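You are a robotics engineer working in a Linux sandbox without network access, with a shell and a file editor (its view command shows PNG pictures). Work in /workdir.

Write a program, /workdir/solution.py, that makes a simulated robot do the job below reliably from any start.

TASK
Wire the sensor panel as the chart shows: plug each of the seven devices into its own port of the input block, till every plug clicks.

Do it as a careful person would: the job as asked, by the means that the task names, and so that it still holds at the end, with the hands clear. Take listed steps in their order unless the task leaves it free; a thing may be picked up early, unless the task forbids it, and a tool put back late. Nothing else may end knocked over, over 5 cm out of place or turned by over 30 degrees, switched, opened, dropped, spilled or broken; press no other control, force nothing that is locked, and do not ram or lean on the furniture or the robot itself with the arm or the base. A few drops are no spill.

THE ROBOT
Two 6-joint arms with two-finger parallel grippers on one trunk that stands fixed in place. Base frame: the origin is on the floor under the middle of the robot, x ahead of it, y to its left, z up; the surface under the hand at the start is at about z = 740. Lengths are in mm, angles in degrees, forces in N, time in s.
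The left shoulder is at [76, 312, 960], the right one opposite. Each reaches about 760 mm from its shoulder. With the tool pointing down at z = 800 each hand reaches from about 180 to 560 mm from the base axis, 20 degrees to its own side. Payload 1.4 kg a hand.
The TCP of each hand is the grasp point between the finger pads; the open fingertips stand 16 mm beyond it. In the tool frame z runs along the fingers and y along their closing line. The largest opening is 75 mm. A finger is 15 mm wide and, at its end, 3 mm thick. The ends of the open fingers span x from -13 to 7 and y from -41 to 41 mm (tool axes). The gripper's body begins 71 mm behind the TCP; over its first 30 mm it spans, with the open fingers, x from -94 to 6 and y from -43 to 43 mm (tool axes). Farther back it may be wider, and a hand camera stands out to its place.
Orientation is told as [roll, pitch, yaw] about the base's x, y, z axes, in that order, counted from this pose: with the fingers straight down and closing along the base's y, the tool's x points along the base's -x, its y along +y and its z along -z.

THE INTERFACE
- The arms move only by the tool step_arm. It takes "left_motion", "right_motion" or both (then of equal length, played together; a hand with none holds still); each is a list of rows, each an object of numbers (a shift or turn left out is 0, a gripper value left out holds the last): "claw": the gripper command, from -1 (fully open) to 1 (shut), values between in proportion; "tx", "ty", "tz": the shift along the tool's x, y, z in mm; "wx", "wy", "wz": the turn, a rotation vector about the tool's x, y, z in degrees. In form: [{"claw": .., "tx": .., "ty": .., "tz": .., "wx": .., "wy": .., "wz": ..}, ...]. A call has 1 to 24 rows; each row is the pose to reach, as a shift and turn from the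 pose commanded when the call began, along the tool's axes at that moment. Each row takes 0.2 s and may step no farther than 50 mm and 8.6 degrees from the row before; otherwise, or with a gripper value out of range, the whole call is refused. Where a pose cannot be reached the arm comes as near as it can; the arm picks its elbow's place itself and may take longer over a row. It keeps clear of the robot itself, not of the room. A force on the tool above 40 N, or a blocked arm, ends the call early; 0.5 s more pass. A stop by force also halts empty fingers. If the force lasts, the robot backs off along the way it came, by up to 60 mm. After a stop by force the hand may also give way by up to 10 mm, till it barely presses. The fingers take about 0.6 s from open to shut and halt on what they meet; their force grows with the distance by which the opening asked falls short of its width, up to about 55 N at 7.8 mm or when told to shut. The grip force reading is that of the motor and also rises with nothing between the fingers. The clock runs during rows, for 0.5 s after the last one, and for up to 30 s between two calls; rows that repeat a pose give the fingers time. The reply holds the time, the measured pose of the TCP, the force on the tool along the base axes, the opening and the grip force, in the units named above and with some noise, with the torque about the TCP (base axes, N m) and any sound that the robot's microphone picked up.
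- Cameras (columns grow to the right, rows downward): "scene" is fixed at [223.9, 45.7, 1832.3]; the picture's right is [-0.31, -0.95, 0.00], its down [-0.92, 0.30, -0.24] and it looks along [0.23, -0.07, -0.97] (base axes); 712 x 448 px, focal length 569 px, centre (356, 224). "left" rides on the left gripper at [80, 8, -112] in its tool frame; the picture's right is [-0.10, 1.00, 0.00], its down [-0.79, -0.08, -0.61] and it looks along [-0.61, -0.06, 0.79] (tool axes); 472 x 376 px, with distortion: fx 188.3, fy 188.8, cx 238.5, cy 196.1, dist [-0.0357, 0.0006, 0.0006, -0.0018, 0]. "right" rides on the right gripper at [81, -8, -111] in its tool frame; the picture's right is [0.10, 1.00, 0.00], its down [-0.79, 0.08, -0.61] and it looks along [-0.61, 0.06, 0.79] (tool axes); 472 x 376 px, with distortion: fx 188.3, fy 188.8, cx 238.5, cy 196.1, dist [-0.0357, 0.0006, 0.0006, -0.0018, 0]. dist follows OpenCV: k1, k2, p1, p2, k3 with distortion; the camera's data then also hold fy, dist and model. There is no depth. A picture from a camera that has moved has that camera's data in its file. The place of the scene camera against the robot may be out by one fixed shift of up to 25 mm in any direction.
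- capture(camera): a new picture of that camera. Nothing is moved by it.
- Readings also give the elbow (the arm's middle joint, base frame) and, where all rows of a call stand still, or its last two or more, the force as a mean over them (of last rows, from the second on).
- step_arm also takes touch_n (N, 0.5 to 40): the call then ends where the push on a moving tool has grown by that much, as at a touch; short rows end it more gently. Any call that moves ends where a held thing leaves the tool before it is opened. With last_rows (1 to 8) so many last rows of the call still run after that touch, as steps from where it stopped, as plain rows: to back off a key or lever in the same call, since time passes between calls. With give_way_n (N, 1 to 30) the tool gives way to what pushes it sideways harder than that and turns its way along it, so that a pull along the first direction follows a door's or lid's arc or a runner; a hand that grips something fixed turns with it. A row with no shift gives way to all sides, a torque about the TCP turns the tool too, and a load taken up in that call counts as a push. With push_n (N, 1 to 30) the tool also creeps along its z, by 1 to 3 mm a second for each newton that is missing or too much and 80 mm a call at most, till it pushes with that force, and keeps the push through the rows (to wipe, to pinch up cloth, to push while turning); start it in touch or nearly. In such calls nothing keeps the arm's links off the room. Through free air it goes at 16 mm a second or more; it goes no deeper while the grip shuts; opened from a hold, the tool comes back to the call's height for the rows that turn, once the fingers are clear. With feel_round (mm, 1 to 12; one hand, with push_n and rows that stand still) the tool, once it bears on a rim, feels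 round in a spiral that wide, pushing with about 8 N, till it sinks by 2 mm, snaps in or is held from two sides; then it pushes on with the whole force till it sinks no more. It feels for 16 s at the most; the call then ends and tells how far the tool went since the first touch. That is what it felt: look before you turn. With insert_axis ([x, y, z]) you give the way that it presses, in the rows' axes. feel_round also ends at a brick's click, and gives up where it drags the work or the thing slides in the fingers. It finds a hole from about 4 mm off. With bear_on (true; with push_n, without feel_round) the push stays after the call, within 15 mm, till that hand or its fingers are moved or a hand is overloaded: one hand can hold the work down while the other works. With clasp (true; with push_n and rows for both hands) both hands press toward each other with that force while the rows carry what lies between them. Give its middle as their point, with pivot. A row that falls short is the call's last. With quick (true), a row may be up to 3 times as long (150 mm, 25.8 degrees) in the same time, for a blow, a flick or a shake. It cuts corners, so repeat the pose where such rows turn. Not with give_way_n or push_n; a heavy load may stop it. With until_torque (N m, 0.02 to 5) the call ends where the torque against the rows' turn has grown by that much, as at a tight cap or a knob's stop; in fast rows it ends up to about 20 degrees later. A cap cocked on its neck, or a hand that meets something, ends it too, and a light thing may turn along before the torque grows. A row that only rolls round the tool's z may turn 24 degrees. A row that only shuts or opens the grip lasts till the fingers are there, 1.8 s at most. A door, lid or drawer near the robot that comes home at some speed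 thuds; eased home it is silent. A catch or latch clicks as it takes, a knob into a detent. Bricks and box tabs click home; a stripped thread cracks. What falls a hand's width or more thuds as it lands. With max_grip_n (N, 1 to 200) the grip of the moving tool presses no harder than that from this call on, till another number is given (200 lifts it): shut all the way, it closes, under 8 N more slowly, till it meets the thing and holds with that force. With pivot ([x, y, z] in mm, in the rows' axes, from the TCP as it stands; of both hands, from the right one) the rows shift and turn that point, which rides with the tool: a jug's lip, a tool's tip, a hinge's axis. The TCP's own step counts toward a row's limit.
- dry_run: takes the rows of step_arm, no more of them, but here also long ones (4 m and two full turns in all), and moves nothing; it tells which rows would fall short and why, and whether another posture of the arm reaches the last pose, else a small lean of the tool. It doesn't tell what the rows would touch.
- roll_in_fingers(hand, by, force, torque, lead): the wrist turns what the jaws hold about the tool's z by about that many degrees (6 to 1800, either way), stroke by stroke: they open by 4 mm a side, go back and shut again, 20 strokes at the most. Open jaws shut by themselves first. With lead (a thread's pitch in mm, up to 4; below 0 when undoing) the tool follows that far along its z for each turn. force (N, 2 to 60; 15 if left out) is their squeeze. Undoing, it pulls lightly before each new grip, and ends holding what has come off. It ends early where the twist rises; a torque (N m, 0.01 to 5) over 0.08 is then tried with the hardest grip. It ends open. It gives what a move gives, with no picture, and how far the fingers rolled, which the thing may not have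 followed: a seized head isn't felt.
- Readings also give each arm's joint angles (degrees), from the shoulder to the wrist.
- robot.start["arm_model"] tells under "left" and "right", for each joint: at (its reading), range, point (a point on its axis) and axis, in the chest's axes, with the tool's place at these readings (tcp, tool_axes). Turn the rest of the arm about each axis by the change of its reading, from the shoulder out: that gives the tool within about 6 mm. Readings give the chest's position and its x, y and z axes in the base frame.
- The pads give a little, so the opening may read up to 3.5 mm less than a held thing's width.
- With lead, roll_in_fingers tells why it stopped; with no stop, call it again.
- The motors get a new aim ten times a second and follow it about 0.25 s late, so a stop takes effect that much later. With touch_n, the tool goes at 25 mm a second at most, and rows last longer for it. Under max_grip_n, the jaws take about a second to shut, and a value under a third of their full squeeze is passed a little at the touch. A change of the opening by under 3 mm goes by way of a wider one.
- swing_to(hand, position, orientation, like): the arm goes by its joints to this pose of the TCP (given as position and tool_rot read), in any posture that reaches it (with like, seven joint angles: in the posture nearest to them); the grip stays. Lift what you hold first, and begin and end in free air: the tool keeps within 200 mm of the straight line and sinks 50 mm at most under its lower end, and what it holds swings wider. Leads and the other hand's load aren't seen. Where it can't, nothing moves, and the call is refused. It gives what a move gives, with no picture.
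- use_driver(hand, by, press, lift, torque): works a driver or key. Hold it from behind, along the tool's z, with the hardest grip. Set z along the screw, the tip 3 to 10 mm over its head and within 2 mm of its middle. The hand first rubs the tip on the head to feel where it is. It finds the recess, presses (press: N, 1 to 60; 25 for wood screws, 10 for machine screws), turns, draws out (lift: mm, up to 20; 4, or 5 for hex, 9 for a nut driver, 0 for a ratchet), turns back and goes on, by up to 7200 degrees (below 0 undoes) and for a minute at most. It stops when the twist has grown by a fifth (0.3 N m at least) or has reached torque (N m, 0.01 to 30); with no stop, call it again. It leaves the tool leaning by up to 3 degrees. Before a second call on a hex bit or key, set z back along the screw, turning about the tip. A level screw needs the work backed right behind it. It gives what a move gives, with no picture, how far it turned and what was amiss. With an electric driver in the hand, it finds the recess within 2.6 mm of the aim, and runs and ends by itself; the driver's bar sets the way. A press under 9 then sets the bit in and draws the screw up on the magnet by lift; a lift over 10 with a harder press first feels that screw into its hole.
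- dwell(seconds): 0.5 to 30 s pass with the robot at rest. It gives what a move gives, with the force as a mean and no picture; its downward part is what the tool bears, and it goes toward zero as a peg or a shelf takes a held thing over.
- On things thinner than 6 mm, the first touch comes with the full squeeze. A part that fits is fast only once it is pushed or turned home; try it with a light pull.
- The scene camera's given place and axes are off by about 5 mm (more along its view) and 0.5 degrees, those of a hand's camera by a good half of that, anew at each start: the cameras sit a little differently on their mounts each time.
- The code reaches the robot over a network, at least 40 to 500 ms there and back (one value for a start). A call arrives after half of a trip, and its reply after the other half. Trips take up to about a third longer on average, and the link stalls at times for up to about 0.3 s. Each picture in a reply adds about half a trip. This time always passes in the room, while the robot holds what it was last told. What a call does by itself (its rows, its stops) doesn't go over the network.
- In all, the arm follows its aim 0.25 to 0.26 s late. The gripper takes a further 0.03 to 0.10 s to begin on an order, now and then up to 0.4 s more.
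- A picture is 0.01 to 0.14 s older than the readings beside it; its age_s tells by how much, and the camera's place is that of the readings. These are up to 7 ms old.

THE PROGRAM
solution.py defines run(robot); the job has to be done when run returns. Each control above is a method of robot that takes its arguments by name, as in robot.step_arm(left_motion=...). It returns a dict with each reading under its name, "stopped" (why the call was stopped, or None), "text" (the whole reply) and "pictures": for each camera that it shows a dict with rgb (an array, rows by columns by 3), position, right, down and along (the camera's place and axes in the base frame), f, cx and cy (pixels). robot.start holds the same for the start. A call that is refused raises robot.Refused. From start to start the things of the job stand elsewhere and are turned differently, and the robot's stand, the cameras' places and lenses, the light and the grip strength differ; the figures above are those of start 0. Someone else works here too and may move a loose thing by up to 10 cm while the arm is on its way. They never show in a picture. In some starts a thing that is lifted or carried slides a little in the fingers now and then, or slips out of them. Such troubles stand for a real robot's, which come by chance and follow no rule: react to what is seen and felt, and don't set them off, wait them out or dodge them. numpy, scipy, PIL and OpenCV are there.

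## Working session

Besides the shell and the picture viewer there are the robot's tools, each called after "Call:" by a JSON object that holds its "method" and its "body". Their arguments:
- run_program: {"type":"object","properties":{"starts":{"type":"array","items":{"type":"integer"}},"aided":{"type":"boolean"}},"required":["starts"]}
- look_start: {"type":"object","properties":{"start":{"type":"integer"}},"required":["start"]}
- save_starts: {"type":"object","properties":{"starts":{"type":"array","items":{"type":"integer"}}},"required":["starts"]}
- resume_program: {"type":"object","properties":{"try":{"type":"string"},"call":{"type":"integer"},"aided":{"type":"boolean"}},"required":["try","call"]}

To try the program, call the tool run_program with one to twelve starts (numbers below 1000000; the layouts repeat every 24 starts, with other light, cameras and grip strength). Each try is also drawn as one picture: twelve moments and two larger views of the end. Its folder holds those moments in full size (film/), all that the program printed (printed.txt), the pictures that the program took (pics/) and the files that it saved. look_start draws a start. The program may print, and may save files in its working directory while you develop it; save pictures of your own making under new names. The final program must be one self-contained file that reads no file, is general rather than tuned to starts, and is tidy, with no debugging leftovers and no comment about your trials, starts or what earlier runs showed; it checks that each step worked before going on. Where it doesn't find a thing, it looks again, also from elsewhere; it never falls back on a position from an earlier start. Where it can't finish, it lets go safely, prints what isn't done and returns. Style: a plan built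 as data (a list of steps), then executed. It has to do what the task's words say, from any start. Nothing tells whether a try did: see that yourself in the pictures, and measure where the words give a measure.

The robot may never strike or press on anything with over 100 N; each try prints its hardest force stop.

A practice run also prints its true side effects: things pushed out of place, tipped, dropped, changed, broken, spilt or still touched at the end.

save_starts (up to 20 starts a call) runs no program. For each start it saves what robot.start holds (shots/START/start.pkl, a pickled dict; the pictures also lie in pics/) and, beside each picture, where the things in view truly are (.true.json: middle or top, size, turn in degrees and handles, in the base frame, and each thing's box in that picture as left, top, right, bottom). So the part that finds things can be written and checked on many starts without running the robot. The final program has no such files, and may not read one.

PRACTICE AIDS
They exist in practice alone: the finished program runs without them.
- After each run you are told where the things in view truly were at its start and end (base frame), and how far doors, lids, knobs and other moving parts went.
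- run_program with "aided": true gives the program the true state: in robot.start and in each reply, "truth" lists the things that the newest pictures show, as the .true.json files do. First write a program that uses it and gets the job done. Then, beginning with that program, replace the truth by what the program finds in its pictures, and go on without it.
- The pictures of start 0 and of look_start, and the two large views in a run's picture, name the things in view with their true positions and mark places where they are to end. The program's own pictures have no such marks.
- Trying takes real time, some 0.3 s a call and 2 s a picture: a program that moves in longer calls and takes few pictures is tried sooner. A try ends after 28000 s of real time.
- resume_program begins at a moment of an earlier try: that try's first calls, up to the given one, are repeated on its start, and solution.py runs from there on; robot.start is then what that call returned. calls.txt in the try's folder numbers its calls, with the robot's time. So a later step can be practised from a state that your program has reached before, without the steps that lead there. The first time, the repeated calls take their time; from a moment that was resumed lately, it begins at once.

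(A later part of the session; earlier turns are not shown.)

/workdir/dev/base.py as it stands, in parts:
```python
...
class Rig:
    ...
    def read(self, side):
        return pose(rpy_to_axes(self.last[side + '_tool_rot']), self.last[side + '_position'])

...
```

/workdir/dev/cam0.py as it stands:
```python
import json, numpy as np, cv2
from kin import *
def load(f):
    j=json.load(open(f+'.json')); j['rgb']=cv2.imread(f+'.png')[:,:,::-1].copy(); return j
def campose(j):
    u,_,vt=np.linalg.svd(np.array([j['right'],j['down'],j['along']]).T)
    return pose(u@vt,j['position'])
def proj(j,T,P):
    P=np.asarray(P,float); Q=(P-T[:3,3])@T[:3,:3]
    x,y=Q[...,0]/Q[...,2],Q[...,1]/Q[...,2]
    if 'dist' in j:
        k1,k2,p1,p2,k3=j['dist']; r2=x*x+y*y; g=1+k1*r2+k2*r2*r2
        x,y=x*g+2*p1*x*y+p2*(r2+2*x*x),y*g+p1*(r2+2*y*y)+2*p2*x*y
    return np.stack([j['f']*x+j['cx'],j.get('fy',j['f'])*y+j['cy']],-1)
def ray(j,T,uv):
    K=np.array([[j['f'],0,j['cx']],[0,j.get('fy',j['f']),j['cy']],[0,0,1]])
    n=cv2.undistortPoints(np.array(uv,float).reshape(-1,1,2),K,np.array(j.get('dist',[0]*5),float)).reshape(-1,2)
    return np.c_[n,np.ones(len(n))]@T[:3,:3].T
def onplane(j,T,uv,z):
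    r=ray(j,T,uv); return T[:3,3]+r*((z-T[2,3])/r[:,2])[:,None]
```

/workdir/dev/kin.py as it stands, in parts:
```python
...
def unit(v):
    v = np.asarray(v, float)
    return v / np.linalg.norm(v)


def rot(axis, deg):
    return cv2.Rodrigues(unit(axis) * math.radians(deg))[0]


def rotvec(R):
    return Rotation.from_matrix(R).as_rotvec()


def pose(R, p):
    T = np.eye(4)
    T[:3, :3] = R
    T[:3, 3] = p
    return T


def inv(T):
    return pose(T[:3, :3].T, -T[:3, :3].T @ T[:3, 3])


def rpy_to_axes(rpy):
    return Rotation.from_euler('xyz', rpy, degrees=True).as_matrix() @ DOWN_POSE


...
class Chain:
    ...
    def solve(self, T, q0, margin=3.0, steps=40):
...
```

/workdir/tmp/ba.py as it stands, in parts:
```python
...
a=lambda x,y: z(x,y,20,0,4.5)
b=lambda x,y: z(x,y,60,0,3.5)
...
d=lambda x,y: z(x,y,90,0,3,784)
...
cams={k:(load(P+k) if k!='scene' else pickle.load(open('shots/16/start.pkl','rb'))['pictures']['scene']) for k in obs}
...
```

```bash
cd /workdir; cat > tmp/fr.py <<'E'
import sys; sys.path.insert(0,'dev')
from cam0 import *
import pickle
np.set_printoptions(precision=2,suppress=True,linewidth=200,floatmode='fixed')
s,log=pickle.load(open(sys.argv[1]+'/log.pkl','rb'))
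ch=Chain(s,'left'); pq=ch.at; pc=ch.at
for i,l in enumerate(log):
    if len(l)<5: continue
    r=l[2]; q=np.array(r['left_joint angles'])[ch.JOINTS]; C=l[4]
    qc,e=ch.solve(C,q,0)
    M=pose(rpy_to_axes(r['left_tool_rot']),r['left_position'])
    qm,e2=ch.solve(M,q,0)
    if i<28 or 38<i<66: print(i,'dcmd',(qc-pc).round(1),'err',qm-qc,'xyz',(M-C)[:3,3].round(1),'fk',np.abs(qm-q).max().round(2),round(e,1))
    pc=qc
E
python3 tmp/fr.py runs/005_start16; grep -c '!!' runs/005_start16/printed.txt
```

```text
0 dcmd [ 36.80  20.80   0.20 -21.40  -0.30  36.00] err [-0.34 -1.27  1.10  0.88 -0.37 -1.24] xyz [-8.10  1.80  3.80] fk 0.09 0.1
1 dcmd [-14.00  24.80 -14.40  -7.40 -29.90  84.20] err [ 0.39 -0.93 -1.04  0.89  1.06 -1.41] xyz [ 2.30 -0.10  9.00] fk 0.07 0.1
3 dcmd [ 0.10  0.40 -0.80  0.30 -0.00  0.10] err [ 0.31 -1.43  0.29  0.08  0.99 -0.71] xyz [ 0.10 -0.20  7.50] fk 0.09 0.1
4 dcmd [ 0.10  0.40 -0.80  0.40 -0.00  0.10] err [ 0.26 -1.44  1.07 -0.14  1.05 -0.75] xyz [-3.00 -0.40  4.40] fk 0.07 0.1
5 dcmd [ 0.10  0.90 -1.70  0.70 -0.00  0.10] err [ 0.20 -1.52  1.47 -0.88  1.01 -0.61] xyz [-2.10  0.20  3.40] fk 0.07 0.1
6 dcmd [ 0.10  0.90 -1.70  0.70 -0.00  0.10] err [ 0.12 -1.76  1.87 -1.34  0.97 -0.72] xyz [-2.00  0.80  3.70] fk 0.13 0.1
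7 dcmd [-0.10 -0.40  0.80 -0.40  0.00 -0.10] err [ 0.12 -1.31  0.98 -0.95  0.97 -0.60] xyz [0.20 1.30 3.90] fk 0.19 0.1
8 dcmd [-0.10 -0.40  0.80 -0.40  0.00 -0.10] err [ 0.16 -0.75 -0.05 -0.54  0.98 -0.53] xyz [2.70 1.70 3.70] fk 0.0 0.1
9 dcmd [-0.10 -0.90  1.70 -0.70  0.00 -0.20] err [ 0.23  0.07 -0.36  0.03  0.98 -0.37] xyz [ 0.60  0.50 -1.20] fk 0.17 0.0
10 dcmd [-0.10 -0.90  1.70 -0.70  0.00 -0.20] err [ 0.32  1.03 -0.37  0.48  1.00 -0.35] xyz [-3.10 -1.00 -8.10] fk 0.12 0.1
11 dcmd [-0.10 -0.80  1.60 -0.70  0.00 -0.10] err [ 0.41  1.90 -0.68  0.56  0.96 -0.25] xyz [ -3.70  -2.00 -13.20] fk 0.08 0.0
12 dcmd [-0.10 -0.80  1.60 -0.70  0.00 -0.10] err [ 0.44  1.91 -0.77  0.63  0.95 -0.04] xyz [ -3.30  -2.10 -12.80] fk 0.08 0.0
13 dcmd [ 0.10  0.80 -1.60  0.70 -0.00  0.10] err [ 0.32  1.08  0.85  0.02  0.97 -0.23] xyz [ -7.80  -2.30 -13.00] fk 0.06 0.0
14 dcmd [ 0.10  0.80 -1.60  0.70 -0.00  0.10] err [ 0.23  0.25  1.12 -0.69  0.97 -0.30] xyz [-4.90 -0.80 -8.20] fk 0.07 0.1
15 dcmd [-0.20  0.10 -0.30  0.30  0.00 -0.30] err [ 0.44  0.16  1.27 -0.87  0.95 -0.05] xyz [-4.70 -2.50 -8.10] fk 0.09 0.1
16 dcmd [-0.20  0.20 -0.30  0.30  0.00 -0.30] err [ 0.49 -0.03  1.27 -0.99  0.92  0.22] xyz [-3.60 -2.70 -6.70] fk 0.11 0.1
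17 dcmd [-0.50  0.30 -0.60  0.50  0.00 -0.60] err [ 0.44 -0.31  1.28 -1.04  0.89  0.68] xyz [-2.40 -2.20 -4.70] fk 0.04 0.1
18 dcmd [-0.50  0.30 -0.60  0.60  0.00 -0.60] err [ 0.41 -0.76  1.30 -1.01  0.96  0.93] xyz [-1.40 -1.60 -1.60] fk 0.13 0.1
19 dcmd [ 0.20 -0.20  0.30 -0.30 -0.00  0.30] err [ 0.16 -0.49  0.80 -0.57  0.88  0.53] xyz [-1.20  0.30 -1.40] fk 0.13 0.0
20 dcmd [ 0.20 -0.20  0.30 -0.30 -0.00  0.30] err [-0.02 -0.35  0.59 -0.40  0.89  0.32] xyz [-1.20  1.80 -1.60] fk 0.11 0.0
21 dcmd [ 0.50 -0.30  0.60 -0.50 -0.00  0.60] err [-0.23  0.01 -0.09  0.09  0.91 -0.20] xyz [-0.60  3.70 -1.60] fk 0.04 0.0
22 dcmd [ 0.50 -0.30  0.60 -0.50 -0.00  0.60] err [-0.42  0.15 -0.43  0.39  0.92 -0.59] xyz [-0.50  5.30 -1.30] fk 0.24 0.1
23 dcmd [ 0.50 -0.30  0.60 -0.50 -0.00  0.60] err [-0.47  0.50 -0.74  0.44  0.92 -0.77] xyz [ 0.00  5.90 -2.70] fk 0.1 0.1
24 dcmd [ 0.50 -0.30  0.50 -0.50 -0.00  0.60] err [-0.42  0.84 -0.87  0.55  0.95 -0.71] xyz [-0.40  5.40 -4.80] fk 0.05 0.1
25 dcmd [-0.50  0.30 -0.50  0.50  0.00 -0.60] err [-0.04  0.48 -0.20 -0.01  0.93 -0.16] xyz [-0.70  2.20 -4.70] fk 0.13 0.0
26 dcmd [-0.50  0.30 -0.50  0.50  0.00 -0.60] err [ 0.20  0.28  0.20 -0.23  0.92  0.23] xyz [-1.30  0.10 -4.80] fk 0.16 0.0
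27 dcmd [-0.00 -0.20 -0.10  0.30  0.00 -0.00] err [ 0.22  0.44  0.31 -0.52  0.92  0.25] xyz [-1.30  0.00 -6.50] fk 0.11 0.0
39 dcmd [ 0.00  0.00 -0.00  0.00  0.00 -0.00] err [ 0.14  0.17  0.20 -0.60  0.88  0.32] xyz [ 0.30  0.90 -4.00] fk 0.09 0.0
40 dcmd [ 39.90 -26.20  34.30 -21.90   7.70  32.90] err [-0.10  1.56 -0.87  1.04 -0.87 -1.13] xyz [-2.80 -0.60 -5.80] fk 0.05 0.1
42 dcmd [-13.20   4.80 -12.00  11.80   5.40  -6.20] err [ 0.05 -1.05  1.09 -0.96 -0.76  0.72] xyz [-0.90 -1.90  4.10] fk 0.08 0.1
44 dcmd [  7.30   7.40  -4.10 -10.50 -10.30   6.70] err [-0.32 -0.90  0.95  1.06  1.01 -0.92] xyz [-4.90  6.70 -0.80] fk 0.08 0.1
46 dcmd [ -0.10   0.80  -6.50  17.80  14.40 -22.40] err [-0.25 -1.15  1.21 -1.03 -1.06  1.19] xyz [ 0.40 -1.10  4.70] fk 0.06 0.1
48 dcmd [-13.00   5.50  -5.10   7.10 -14.10 -19.10] err [ 0.13 -1.39  1.56 -1.36  1.22  1.47] xyz [0.00 1.70 0.70] fk 0.12 0.1
50 dcmd [ 4.00 -2.50 -3.10 -1.20 16.80 16.20] err [-0.26  0.85  0.77 -0.16 -0.86 -1.14] xyz [-5.70  0.70 -8.20] fk 0.09 0.2
52 dcmd [ -3.30 -18.60  36.00 -20.30 -11.90   6.40] err [ 0.71  1.19 -0.65  1.41  1.27 -0.73] xyz [-5.40 -0.60 -6.90] fk 0.07 0.0
54 dcmd [ -5.60  19.80 -31.50  18.30   1.90 -18.20] err [ 0.37 -1.67  1.81 -1.69 -0.62  1.17] xyz [-0.10 -4.30  5.20] fk 0.07 0.1
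56 dcmd [ 13.50  -7.50  14.10 -15.30  -2.90  23.00] err [-0.16  1.80 -0.56  0.76  0.88 -1.21] xyz [ -2.80   4.00 -12.10] fk 0.06 0.0
58 dcmd [ 6.10 -3.50  2.50 -6.30  0.70 14.40] err [-1.19  2.17 -1.00  2.10  0.18 -2.46] xyz [ -3.90  10.00 -13.70] fk 0.08 9.6
60 dcmd [-1.00  8.40 -9.30  2.70 -0.60 -1.70] err [-0.47 -0.70  1.19 -0.24  0.77 -1.81] xyz [-2.50  6.40 -1.40] fk 0.15 0.1
62 dcmd [ -3.10   6.90 -11.90  15.00   1.90 -24.20] err [-0.40 -0.46  0.12  0.50 -0.61 -1.45] xyz [-1.30  2.10  4.00] fk 0.1 0.0
64 dcmd [ -7.60 -18.90  32.40 -13.80  -5.00   0.20] err [-1.15  2.96 -2.82  3.18  1.42 -2.83] xyz [ 1.30 10.20 -9.70] fk 0.04 0.0
1
```

```bash
cd /workdir; cat > tmp/meas.py <<'E'
import sys; sys.path.insert(0,'dev')
exec(open('tmp/ba.py').read().split('v=np.r_')[0])
x,_,_=pickle.load(open('tmp/ba.pkl','rb'))
p=dict(zip(names,x)); S=48/p['pitch']
PT=pose(rot([0,0,1],p['yaw']),[p['px'],p['py'],p['zp']-4/S])
CT={}
for i,k in enumerate(obs):
    w=x[len(names)+6*i:][:6]; T0=campose(cams[k]); T=inv(PT)@pose(cv2.Rodrigues(w[3:]*0.01)[0]@T0[:3,:3],T0[:3,3]+w[:3]); T[:3,3]*=S; CT[k]=T
def tri(**o):
    A=np.zeros((3,3));B=np.zeros(3)
    for k,uv in o.items():
        k=k[1:]+'_left'; r=unit(ray(cams[k],CT[k],uv)[0]); M=np.eye(3)-np.outer(r,r); A+=M;B+=M@CT[k][:3,3]
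    return np.linalg.solve(A,B).round(1)
print('B top far inner',tri(c004=a(1009,727),c014=d(1242,139),c017=e(975,373)))
print('B top far outer',tri(c004=a(1214,703),c014=d(1257,365),c017=e(1276,342)))
print('A top far outer',tri(c014=d(1110,378),c017=e(1197,490)))
for nm,k,uv,z_ in [('C top','014_left',[d(1404,130),d(1489,124),d(1497,347),d(1405,353)],29),('C label','014_left',[d(1427,215),d(1473,212),d(1477,341),d(1429,344)],29),('NW top','014_left',[d(947,171),d(1038,161),d(1060,389),d(972,393)],29),('NW label','014_left',[d(975,251),d(1022,247),d(1036,376),d(988,379)],29),('B bottom','017_left',[e(972,187),e(1298,148)],4),('Btop','017_left',[e(988,238),e(1336,198)],29),
   ('ring C','014_left',[d(1421,166),d(1481,166),d(1450,135),d(1452,197)],32.7),('hole C','014_left',[d(1436,165),d(1467,165)],32.7),('hole NW','014_left',[d(970,203),d(1007,203)],32.7),('hole V','012_left',[b(136,321),b(186,321)],32.7),('cap','012_left',[b(508,282),b(585,282)],35),('screw','012_left',[b(70,103),b(99,103)],4.5)]:
    print(nm,onplane(cams[k],CT[k],uv,z_).round(1).tolist())
print({k:round(v*S,2) for k,v in p.items()})
pickle.dump(CT,open('tmp/ct.pkl','wb'))
E
python3 tmp/meas.py; P=runs/005_start16/pics; ls $P | grep png | tr '\n' ' '
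```

```text
B top far inner [ -8.8 111.9  26. ]
B top far outer [ -8.6 182.5  27.5]
A top far outer [ 39.8 183.   27.3]
C top [[-59.3, 115.0, 29.0], [-86.0, 114.7, 29.0], [-86.0, 182.7, 29.0], [-56.3, 182.8, 29.0]]
C label [[-65.2, 141.0, 29.0], [-79.8, 140.9, 29.0], [-79.6, 180.5, 29.0], [-64.1, 180.5, 29.0]]
NW top [[85.7, 115.1, 29.0], [56.1, 115.0, 29.0], [55.8, 185.9, 29.0], [85.1, 184.7, 29.0]]
NW label [[79.2, 140.5, 29.0], [63.8, 140.7, 29.0], [63.3, 181.1, 29.0], [79.3, 180.7, 29.0]]
B bottom [[-38.0, 113.4, 4.0], [-38.3, 183.6, 4.0]]
Btop [[-40.9, 111.8, 29.0], [-40.9, 179.0, 29.0]]
ring C [[-62.8, 128.2, 32.7], [-81.3, 129.2, 32.7], [-72.2, 119.6, 32.7], [-71.9, 137.9, 32.7]]
hole C [[-67.4, 128.1, 32.7], [-77.0, 128.7, 32.7]]
hole NW [[77.7, 127.7, 32.7], [66.0, 128.9, 32.7]]
hole V [[78.0, -21.6, 32.7], [65.9, -20.4, 32.7]]
cap [[-14.6, -21.6, 35.0], [-33.8, -20.2, 35.0]]
screw [[99.8, -90.7, 4.5], [92.0, -89.9, 4.5]]
{'px': np.float64(469.72), 'py': np.float64(31.03), 'yaw': np.float64(-0.22), 'pitch': np.float64(48.0), 'by': np.float64(21.03), 'dy': np.float64(128.21), 'zs': np.float64(764.85), 'zd': np.float64(764.86), 'sx': np.float64(96.08), 'sy': np.float64(90.09), 'zp': np.float64(736.19), 'plx': np.float64(104.55), 'ply': np.float64(184.87), 'bx': np.float64(95.04), 'bw': np.float64(51.7), 'zb': np.float64(758.23), 'zc': np.float64(766.97), 'off': np.float64(5.69)}
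000_left.png 000_right.png 000_scene.png 004_left.png 051_left.png 053_left.png 056_left.png 058_left.png 061_left.png 063_left.png 065_left.png 068_left.png 070_left.png 072_left.png 075_left.png 077_left.png 079_left.png 082_left.png 084_left.png 087_left.png 089_left.png 091_left.png 094_left.png 096_left.png 098_left.png 101_left.png 103_left.png 105_left.png 108_left.png 110_left.png 112_left.png 115_left.png 
```

```bash
cd /workdir; cat > dev/vis.py <<'E'


class View:
    """A picture, with the place of its camera (camera axes: right, down, along)."""

    def __init__(self, pic):
        self.rgb = np.asarray(pic['rgb'])[:, :, :3]
        self.h, self.w = self.rgb.shape[:2]
        self.K = np.array([[pic['f'], 0, pic['cx']], [0, pic.get('fy', pic['f']), pic['cy']], [0, 0, 1.0]])
        self.dist = np.array(pic.get('dist', [0] * 5), float)
        u, _, vt = np.linalg.svd(np.array([pic['right'], pic['down'], pic['along']], float).T)
        self.told = pose(u @ vt, pic['position'])
        self.T = self.told.copy()
        self.blind = np.zeros((self.h, self.w), bool)
        r, g, b = np.moveaxis(self.rgb.astype(np.float32), 2, 0)
        total = r + g + b + 40
        self.channel = {
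            'light': np.log(total) * 0.5,
            'yellow': (0.5 * (r + g) - b) / total * 2,
            'green': (g - r) / total * 3,
        }

    def project(self, P, T=None):
        T = self.T if T is None else T
        Q = (np.asarray(P, float) - T[:3, 3]) @ T[:3, :3]
        z = np.maximum(Q[..., 2], 1.0)
        x, y = np.clip(Q[..., 0] / z, -2.5, 2.5), np.clip(Q[..., 1] / z, -2.5, 2.5)
        k1, k2, p1, p2, _ = self.dist
        r2 = np.minimum(x * x + y * y, 6.0)
        g = 1 + k1 * r2 + k2 * r2 * r2
        x, y = x * g + 2 * p1 * x * y + p2 * (r2 + 2 * x * x), y * g + p1 * (r2 + 2 * y * y) + 2 * p2 * x * y
        return np.stack([self.K[0, 0] * x + self.K[0, 2], self.K[1, 1] * y + self.K[1, 2]], -1)

    def rays(self, uv):
        n = cv2.undistortPoints(np.array(uv, float).reshape(-1, 1, 2), self.K, self.dist).reshape(-1, 2)
        return np.c_[n, np.ones(len(n))] @ self.T[:3, :3].T

    def on_level(self, uv, z):
        r = self.rays(uv)
        return self.T[:3, 3] + r * ((z - self.T[2, 3]) / r[:, 2])[:, None]

    def shows(self, uv, border=2):
        u, v = np.round(uv[..., 0]).astype(int), np.round(uv[..., 1]).astype(int)
        inside = (u >= border) & (u < self.w - border) & (v >= border) & (v < self.h - border)
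        return inside & ~self.blind[np.clip(v, 0, self.h - 1), np.clip(u, 0, self.w - 1)]


def sample(image, uv):
    flat = uv.reshape(-1, 2).astype(np.float32)
    n = len(flat)
    flat = np.concatenate([flat, np.zeros((-n % 512, 2), np.float32)]).reshape(-1, 512, 2)
    out = cv2.remap(image, flat, None, cv2.INTER_LINEAR, borderMode=cv2.BORDER_REPLICATE)
    return out.reshape((-1,) + image.shape[2:])[:n].reshape(uv.shape[:-1] + image.shape[2:])


def nudged(T, d):
    """T shifted by d[:3] (mm) and turned about its own origin by d[3:] (radians), in the outer axes."""
    return pose(cv2.Rodrigues(np.asarray(d[3:], float))[0] @ T[:3, :3], T[:3, 3] + d[:3])


PAR = dict(plx=104.6, ply=185, plz=4, bx=95, by=52, bz=26, dx=15, dy0=113, dy1=183, dz=26, lx=7.8, ly0=141, ly1=181,
           sz=32.5, sy=21, sd=128, ry=4.6, rg=5.6, rb=6.2, scx=96, scy=90, scz=4.5, scr=3.8, capz=35, capr=9.4, rr=9.2, rz=32)
DEVICES = {'NETWORK': (72, 1, 'green'), 'BIN A': (24, 1, 'yellow'), 'BIN B': (-24, 1, 'yellow'), 'BIN C': (-72, 1, 'yellow'),
           'SUPPLY': (72, -1, 'black'), 'NEST': (24, -1, 'yellow'), 'VACUUM': (-24, -1, 'yellow')}
PORTS = {'NET': (72, 1, 'green'), '1': (24, 1, 'yellow'), '3': (-24, 1, 'yellow'), '5': (-72, 1, 'yellow'),
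         '24 V': (72, -1, 'black'), '2': (24, -1, 'yellow'), '6': (-72, -1, 'yellow')}
TINT = {'yellow': ('yellow', 1), 'green': ('green', 1), 'black': ('light', -1)}


class PanelModel:
    def __init__(self, p=PAR):
        self.rows, self.boxes, self.sockets = [], [], {}
        self.add_box([-p['plx'], -p['ply'], 0], [p['plx'], p['ply'], p['plz']], 'yellow', 1, 5)
        self.add_box([-p['bx'], -p['by'], p['plz']], [p['bx'], p['by'], p['bz']], 'light', 0, 5)
        radius = {'yellow': p['ry'], 'green': p['rg'], 'black': p['rb']}
        for name, (x, s, colour) in DEVICES.items():
            channel, sign = TINT[colour]
            y0, y1 = sorted([s * p['dy0'], s * p['dy1']])
            self.add_box([x - p['dx'], y0, p['plz']], [x + p['dx'], y1, p['dz']], channel, sign, 4)
            y0, y1 = sorted([s * p['ly0'], s * p['ly1']])
            for a, b, out in [((x - p['lx'], y0), (x - p['lx'], y1), (-1, 0, 0)), ((x + p['lx'], y0), (x + p['lx'], y1), (1, 0, 0))]:
                for t in np.linspace(0.1, 0.9, 8):
                    self.add(np.r_[np.array(a) + t * np.subtract(b, a), p['dz'] + 0.2], (0, 1, 0), out, channel, -sign)
            self.sockets[name] = np.array([x, s * p['sd'], p['sz']])
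            self.add_disc(self.sockets[name], radius[colour], name)
        for name, (x, s, colour) in PORTS.items():
            self.sockets[name] = np.array([x, s * p['sy'], p['sz']])
            self.add_disc(self.sockets[name], radius[colour], name)
        self.add_disc([-24, -p['sy'], p['capz']], p['capr'])
        for sx in (-1, 1):
            for sy in (-1, 1):
                self.add_disc([sx * p['scx'], sy * p['scy'], p['scz']], p['scr'])
        (self.point, self.along, self.out, self.face1, self.face2,
         self.channel, self.sign, self.socket) = (np.array(c) for c in zip(*self.rows))

    def add(self, point, along, out, channel, sign, faces=((0, 0, 1), (0, 0, -1)), socket=''):
        self.rows.append((point, along, out, *faces, channel, sign, socket))

    def add_box(self, lo, hi, channel, sign, count):
        lo, hi, eye = np.array(lo, float), np.array(hi, float), np.eye(3)
        self.boxes.append((lo, hi))
        for i in range(3):
            j, k = (i + 1) % 3, (i + 2) % 3
            n = round((hi[i] - lo[i]) / count)
            for sj in (-1, 1):
                for sk in (-1, 1):
                    for t in (np.arange(1, n) / n if n > 1 else []):
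                        point = (lo + hi) / 2 + (hi - lo) * ((t - 0.5) * eye[i] + sj / 2 * eye[j] + sk / 2 * eye[k])
                        self.add(point, eye[i], sj * eye[j] + sk * eye[k], channel, sign, (sj * eye[j], sk * eye[k]))

    def add_disc(self, centre, radius, socket=''):
        for a in np.arange(12) * np.pi / 6:
            out = np.array([np.cos(a), np.sin(a), 0])
            self.add(centre + radius * out, (-out[1], out[0], 0), out, 'light', -1, socket=socket)

    def hides(self, eye, points):
        ray = eye - points
        ray = np.where(np.abs(ray) < 1e-6, 1e-6, ray)
        hidden = np.zeros(len(points), bool)
        for lo, hi in self.boxes:
            a, b = (lo + 0.3 - points) / ray, (hi - 0.3 - points) / ray
            enter, leave = np.minimum(a, b).max(1), np.maximum(a, b).min(1)
            hidden |= (enter < leave) & (leave > 0) & (enter < 1)
        return hidden

    def match(self, view, T, reach, filled=()):
        """Model edge points that the view shows, their normals in the picture, and how far off along these they are seen."""
        ray = T[:3, 3] - self.point
        ray /= np.linalg.norm(ray, axis=1)[:, None]
        f1, f2 = (ray * self.face1).sum(1), (ray * self.face2).sum(1)
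        use = np.where(self.sign == 0, np.maximum(f1, f2) > 0.05, (f1 * f2 < 0) & (np.maximum(f1, f2) > 0.2))
        uv = view.project(self.point, T)
        use &= view.shows(uv) & (ray @ T[:3, 2] < -0.3) & ~np.isin(self.socket, list(filled))
        use[use] = ~self.hides(T[:3, 3], self.point[use])
        idx, uv = np.flatnonzero(use), uv[use]
        if len(idx) == 0:
            return idx, uv, uv, np.zeros(0), np.zeros(0, bool)
        tangent = view.project(self.point[idx] + 0.5 * self.along[idx], T) - uv
        normal = tangent[:, ::-1] * [1, -1] / (np.linalg.norm(tangent, axis=1)[:, None] + 1e-9)
        normal *= np.sign(((view.project(self.point[idx] + 0.5 * self.out[idx], T) - uv) * normal).sum(1))[:, None]
        steps = np.arange(-reach - 1.5, reach + 1.6, 0.5)
        spots = uv[:, None] + normal[:, None] * steps[:, None]
        profile = np.zeros(spots.shape[:2], np.float32)
        for name, image in view.channel.items():
            rows = self.channel[idx] == name
            if rows.any():
                profile[rows] = sample(image, spots[rows])
        drop = profile[:, :-4] - profile[:, 4:]
        sign = self.sign[idx][:, None]
        drop = np.where(sign == 0, np.abs(drop), drop * sign)
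        peak = (drop[:, 1:-1] >= drop[:, :-2]) & (drop[:, 1:-1] > drop[:, 2:]) & (drop[:, 1:-1] > 0.045)
        score = peak * np.sqrt(np.abs(drop[:, 1:-1])) * (1 - 0.5 * (steps[3:-3] / reach) ** 2)
        k = score.argmax(1)
        i = np.arange(len(idx))
        a, b, c = drop[i, k], drop[i, k + 1], drop[i, k + 2]
        offset = steps[k + 3] + 0.25 * (a - c) / np.minimum(a - 2 * b + c, -1e-6)
        found = (score[i, k] > 0) & view.shows(spots[i, k + 3])
        return idx, uv, normal, offset, found

    def track(self, view, T, reaches, filled=(), spread=(10.0, 0.05)):
        """Camera pose in the panel's frame that lays the model's edges on the picture's; share of edges met; information."""
        start, prior = T, np.repeat(spread, 3) ** -2.0
        for reach in reaches:
            idx, uv, normal, offset, found = self.match(view, T, reach, filled)
            if found.sum() < 25:
                return start, 0.0, np.zeros((6, 6))
            P, n, seen = self.point[idx[found]], normal[found], (uv + normal * offset[:, None])[found]
            for _ in range(3):
                now = view.project(P, T)
                r = ((seen - now) * n).sum(1)
                J = np.stack([((view.project(P, nudged(T, d)) - now) * n).sum(1) for d in np.eye(6) * 1e-4], 1) * 1e4
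                w = 1 / (1 + (r / max(0.4, 0.25 * reach)) ** 2) ** 2 * 0.5
                info = J.T @ (J * w[:, None])
                moved = np.r_[T[:3, 3] - start[:3, 3], rotvec(T[:3, :3] @ start[:3, :3].T)]
                T = nudged(T, np.linalg.solve(info + np.diag(prior), J.T @ (w * r) - prior * moved))
        return T, float((np.abs(r) < 0.8).sum() / len(idx)), info

    def shift_search(self, view, T, reach, filled=()):
        """Turns the camera so that the model's edges, moved as one by up to `reach` pixels, meet most of the picture's."""
        idx, uv, normal, _, _ = self.match(view, T, 1, filled)
        if len(idx) < 25:
            return T
        grid = np.arange(-reach, reach + 1, 1.5)
        shifts = np.stack(np.meshgrid(grid, grid), -1).reshape(-1, 2)
        score = np.zeros(len(shifts))
        for name, image in view.channel.items():
            rows = (self.channel[idx] == name) & (self.sign[idx] != 0)
            if rows.any():
                smooth = cv2.GaussianBlur(image, (0, 0), 1.8)
                slope = np.dstack([cv2.Sobel(smooth, cv2.CV_32F, 1, 0), cv2.Sobel(smooth, cv2.CV_32F, 0, 1)]) / 8
                slope[view.blind] = 0
                g = sample(slope, uv[rows][None] + shifts[:, None])
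                score += np.tanh(-(g * normal[rows]).sum(-1) * self.sign[idx][rows] / 0.03).sum(1)
        best = shifts[score.argmax()]
        seen = np.array([unit(r) for r in cv2.undistortPoints((uv + best).reshape(-1, 1, 2), view.K, view.dist).reshape(-1, 2) @ np.eye(2, 3) + [0, 0, 1]])
        known = self.point[idx] - T[:3, 3]
        known /= np.linalg.norm(known, axis=1)[:, None]
        return pose(Rotation.align_vectors(known, seen)[0].as_matrix(), T[:3, 3])
E
cat > dev/lib.py <<'E'
import os,pickle
_d=os.path.dirname(__file__)
for _f in ['kin.py','base.py','vis.py']:
    exec(open(os.path.join(_d,_f)).read())
np.set_printoptions(precision=2,suppress=True,linewidth=200)
def overlay(view,M,T,s=2,filled=()):
    im=cv2.resize(view.rgb[:,:,::-1],None,fx=s,fy=s,interpolation=cv2.INTER_CUBIC)
    idx,uv,n,off,found=M.match(view,T,2,filled)
    for p,o,f in zip(uv,off,found):
        cv2.circle(im,tuple(((p+0.5)*s-0.5).round().astype(int)),1,(0,255,0) if f and abs(o)<0.8 else (0,0,255),-1)
    return im
def tile(ims,cols):
    h=max(i.shape[0] for i in ims); w=max(i.shape[1] for i in ims)
    rows=(len(ims)+cols-1)//cols
    M=np.zeros((rows*h,cols*w,3),np.uint8)
    for k,i in enumerate(ims): M[(k//cols)*h:(k//cols)*h+i.shape[0],(k%cols)*w:(k%cols)*w+i.shape[1]]=i
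    return M
E
cat > tmp/tr.py <<'E'
import sys; sys.path.insert(0,'dev')
from lib import *
M=PanelModel()
s,log=pickle.load(open('runs/005_start16/log.pkl','rb'))
PT=pose(rot([0,0,1],-0.2),[474.7,31.4,740])
mask=np.zeros((376,472),np.uint8)
cv2.fillPoly(mask,[np.array([[186,166],[98,256],[120,376],[350,376],[390,262],[288,158],[281,165],[288,255],[194,255],[193,172]])],1)
out=[];ims=[]
for i,l in enumerate(log):
    if l[0]=='step_arm': last=l[2]
    if l[0]!='capture': continue
    v=View(l[2]['pictures']['left']); v.blind=mask>0
    T0=inv(PT)@nudged(v.told,np.r_[5,-3,-6,np.radians([3,2.4,-1.2])])
    t=time.time()
    T=M.shift_search(v,T0,12)
    T,q,info=M.track(v,T,[8,8,6,5,4,3,2,2,2])
    D=PT@T
    print(i,round(q,2),(D-v.told)[:3,3],np.degrees(rotvec(D[:3,:3]@v.told[:3,:3].T)),np.sqrt(np.diag(np.linalg.inv(info+1e-6*np.eye(6))))*[1,1,1,57,57,57],round(time.time()-t,2))
    out.append((i,T,q,info)); ims.append(overlay(v,M,T,1.5)[:400])
pickle.dump(out,open('tmp/tr16.pkl','wb'))
cv2.imwrite('tmp/a.png',tile([ims[k] for k in [1,5,15,18,20,27]],2))
E
python3 tmp/tr.py
```

```text
2 0.78 [  5.84 -11.24 -13.36] [ 1.03  3.37 -1.75] [1.07 1.89 0.92 0.5  0.24 0.17] 0.14
41 0.79 [  2.53  -3.56 -19.73] [ 4.12  1.39 -0.95] [0.97 0.89 0.65 0.19 0.24 0.1 ] 0.26
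43 0.66 [  2.95  -5.14 -15.59] [ 3.05  2.49 -1.04] [1.37 1.15 0.39 0.26 0.3  0.1 ] 0.28
45 0.83 [  3.34  -5.63 -18.42] [ 3.93  1.78 -0.52] [1.07 0.88 0.36 0.21 0.24 0.09] 0.15
47 0.79 [  2.31  -3.14 -13.52] [ 3.73  1.58 -0.7 ] [1.04 0.75 0.49 0.18 0.26 0.07] 0.16
49 0.64 [  2.46  -4.29 -12.52] [ 2.65  1.69 -1.13] [1.15 0.73 0.47 0.17 0.26 0.08] 0.17
51 0.71 [ -0.24  -2.35 -13.17] [ 2.81  1.79 -1.16] [1.04 0.97 0.31 0.26 0.25 0.1 ] 0.15
53 0.66 [  1.62  -5.61 -15.25] [ 3.09  2.39 -1.48] [0.95 0.97 0.68 0.23 0.25 0.11] 0.17
55 0.67 [  1.38  -5.59 -11.6 ] [ 1.98  2.04 -1.29] [1.04 1.1  0.37 0.28 0.24 0.1 ] 0.15
57 0.7 [  1.65  -2.56 -16.97] [ 3.2   2.01 -1.1 ] [0.98 0.85 0.42 0.23 0.25 0.11] 0.13
59 0.77 [  2.1   -5.09 -18.94] [ 3.89  1.86 -0.8 ] [1.06 0.81 0.4  0.2  0.25 0.09] 0.14
61 0.84 [  1.75  -6.83 -17.8 ] [ 3.77  1.75 -0.78] [0.97 0.8  0.29 0.2  0.23 0.09] 0.15
63 0.76 [  2.26  -3.89 -13.52] [ 3.    1.73 -1.24] [0.86 0.77 0.33 0.18 0.21 0.07] 0.15
65 0.68 [  3.42  -2.   -13.56] [ 2.19  2.54 -1.53] [0.77 0.87 0.53 0.21 0.21 0.1 ] 0.14
67 0.66 [  2.51  -3.69 -15.71] [ 2.95  1.96 -0.77] [1.16 1.01 0.33 0.28 0.29 0.1 ] 0.14
69 0.59 [ 2.61  2.67 -4.01] [3.46 3.   0.61] [0.4  0.44 0.52 0.12 0.15 0.11] 0.17
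71 0.76 [ 3.28 -3.   -1.14] [3.32 3.2  0.18] [0.69 0.51 0.71 0.15 0.24 0.11] 0.15
73 0.65 [ 4.58  4.23 -3.6 ] [ 3.46  2.84 -0.45] [0.42 0.58 0.58 0.13 0.19 0.1 ] 0.15
75 0.7 [ 4.43  2.95 -5.18] [4.36 2.08 0.06] [0.58 0.75 0.61 0.14 0.23 0.12] 0.14
77 0.5 [ 4.    0.57 -5.3 ] [4.7  2.05 0.97] [0.61 0.78 1.26 0.15 0.24 0.17] 0.15
79 0.74 [ 3.33  0.04 -2.87] [ 3.2   2.74 -0.95] [1.04 1.32 0.75 0.3  0.32 0.16] 0.13
81 0.73 [ 4.3  -3.21 -0.93] [ 3.61  3.08 -0.53] [0.58 0.48 0.55 0.13 0.2  0.08] 0.17
83 0.76 [ 4.13  1.88 -4.25] [ 4.15  1.88 -0.51] [0.62 0.75 0.55 0.14 0.22 0.1 ] 0.15
85 0.82 [ 4.09  0.55 -4.01] [ 4.23  1.89 -1.17] [0.68 0.65 0.5  0.12 0.2  0.06] 0.19
87 0.52 [ 0.79  1.71 -4.05] [4.13 2.52 0.5 ] [0.31 0.51 0.53 0.09 0.13 0.11] 0.18
89 0.7 [ 4.53 -2.14 -1.12] [ 3.67  2.56 -0.29] [0.65 0.54 0.6  0.13 0.22 0.09] 0.15
91 0.47 [ 4.72  3.79 -5.1 ] [4.51 2.11 0.29] [0.35 0.66 0.52 0.09 0.14 0.13] 0.18
93 0.66 [ 3.71  1.14 -1.76] [ 3.69  2.68 -0.29] [0.47 0.6  0.53 0.12 0.19 0.09] 0.15
95 0.66 [ 2.84 -0.84 -2.35] [3.44 3.4  0.33] [0.45 0.38 0.5  0.1  0.17 0.1 ] 0.17
```

View /workdir/tmp/a.png

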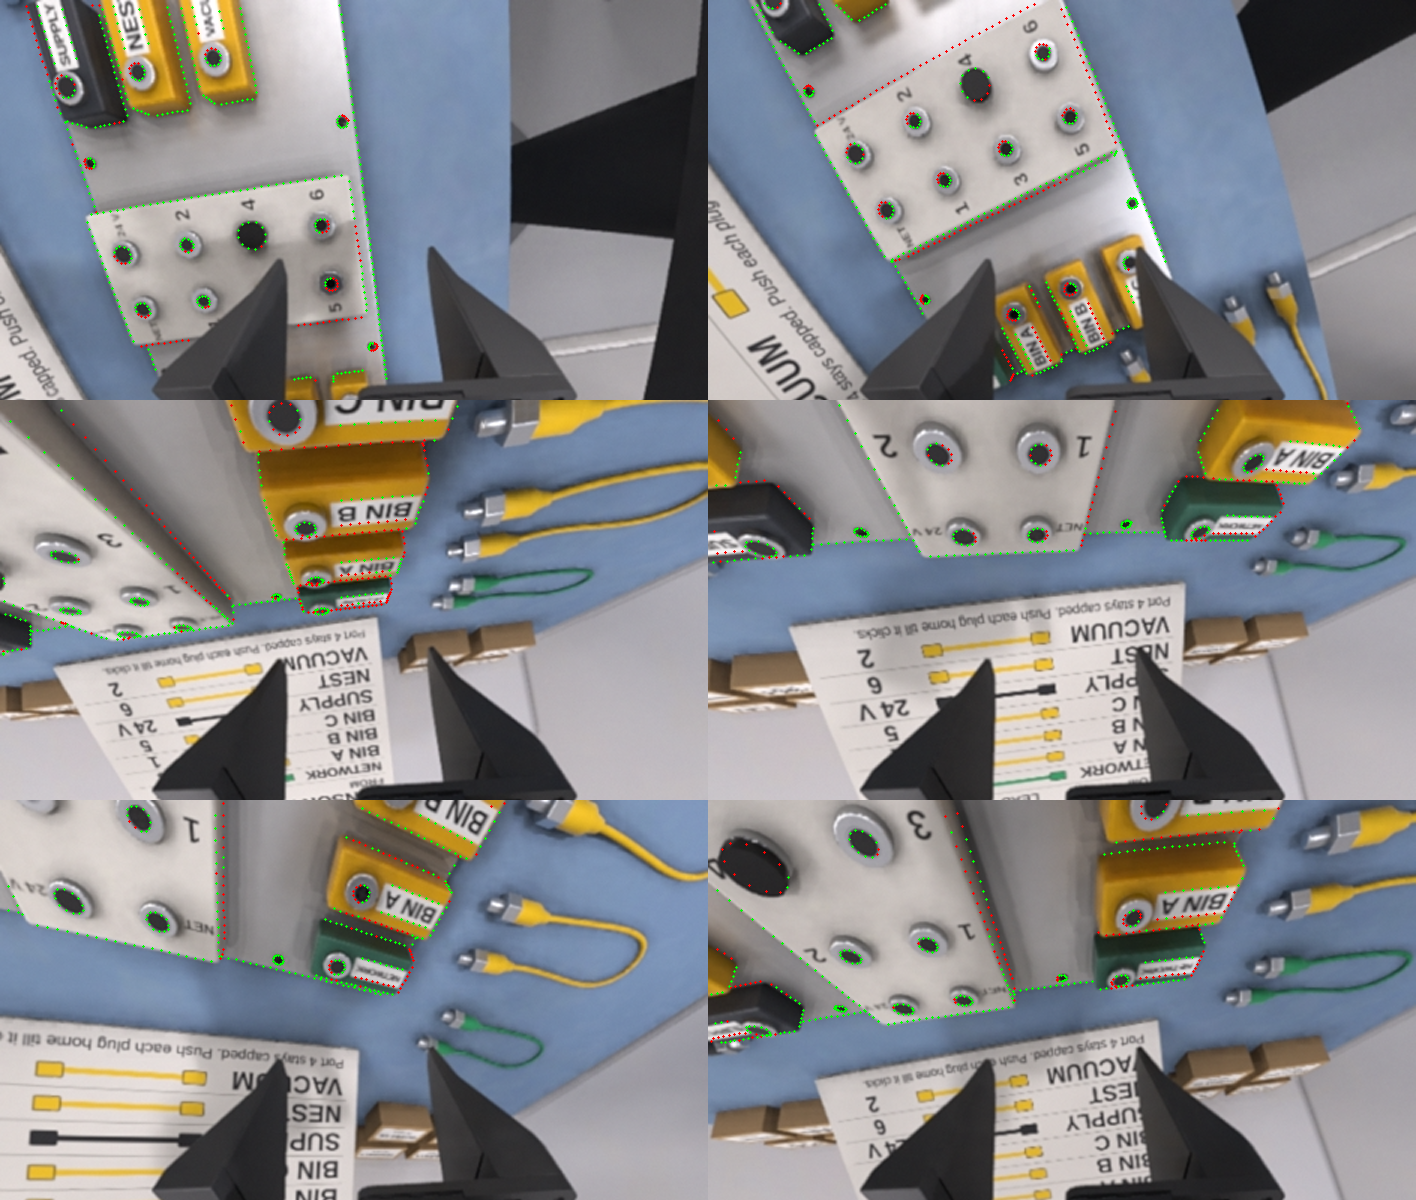

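```bash
cd /workdir; cat > tmp/fitm.py <<'E'
import sys; sys.path.insert(0,'dev')
from lib import *
import lib
mask=np.zeros((376,472),np.uint8)
cv2.fillPoly(mask,[np.array([[186,166],[98,256],[120,376],[350,376],[390,262],[288,158],[281,165],[288,255],[194,255],[193,172]])],1)
s,log=pickle.load(open('runs/005_start16/log.pkl','rb'))
V=[]
for i,T,q,info in pickle.load(open('tmp/tr16.pkl','rb')):
    v=View(log[i][2]['pictures']['left']); v.blind=mask>0; v.T=T; V.append(v)
par=dict(PAR); par['capz']=37.5; par['capr']=8.8
free=[k for k in par if k not in ('rr','rz')]
for it in range(8):
    M=PanelModel(par)
    dP=[]
    for k in free:
        for eps in (1e-3,-1e-3):
            M2=PanelModel({**par,k:par[k]+eps})
            if len(M2.point)==len(M.point): dP.append((M2.point-M.point)/eps); break
    dP=np.array(dP)
    H=np.eye(len(free))*0.3; g=np.zeros(len(free)); qs=[]
    for v in V:
        v.T,q,_=M.track(v,v.T,[3,2]); qs.append(q)
        idx,uv,n,off,f=M.match(v,v.T,4 if it<4 else 2); idx,uv,n,r=idx[f],uv[f],n[f],off[f]
        P=M.point[idx]
        Jc=np.stack([((v.project(P,nudged(v.T,d))-uv)*n).sum(1) for d in np.eye(6)*1e-4],1)*1e4
        Jp=np.stack([((v.project(P+1e-3*d[idx])-uv)*n).sum(1) for d in dP],1)*1e3
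        w=1/(1+(r/(1.5 if it<4 else 0.6))**2)**2
        A=np.linalg.inv(Jc.T@(Jc*w[:,None])); B=Jp.T@(Jc*w[:,None])
        H+=Jp.T@(Jp*w[:,None])-B@A@B.T; g+=Jp.T@(w*r)-B@A@(Jc.T@(w*r))
    d=np.linalg.solve(H,g)
    for k,x in zip(free,d): par[k]+=x
    print(np.mean(qs).round(3))
print({k:round(float(v),2) for k,v in par.items()})
M=PanelModel(par)
for v in V: v.T,q,_=M.track(v,v.T,[3,2])
cv2.imwrite('tmp/a.png',tile([overlay(V[k],M,V[k].T,2)[:480] for k in [5,15,18,27]],2))
E
python3 tmp/fitm.py
```

```text
0.704
0.815
0.814
0.825
0.818
0.825
0.823
0.822
{'plx': 104.53, 'ply': 184.02, 'plz': 2.19, 'bx': 95.21, 'by': 51.24, 'bz': 23.75, 'dx': 14.88, 'dy0': 113.0, 'dy1': 181.14, 'dz': 24.2, 'lx': 8.31, 'ly0': 140.97, 'ly1': 180.97, 'sz': 29.74, 'sy': 20.95, 'sd': 127.76, 'ry': 4.19, 'rg': 5.05, 'rb': 5.91, 'scx': 95.89, 'scy': 89.79, 'scz': 1.99, 'scr': 3.34, 'capz': 34.72, 'capr': 9.11, 'rr': 9.2, 'rz': 32.0}
```

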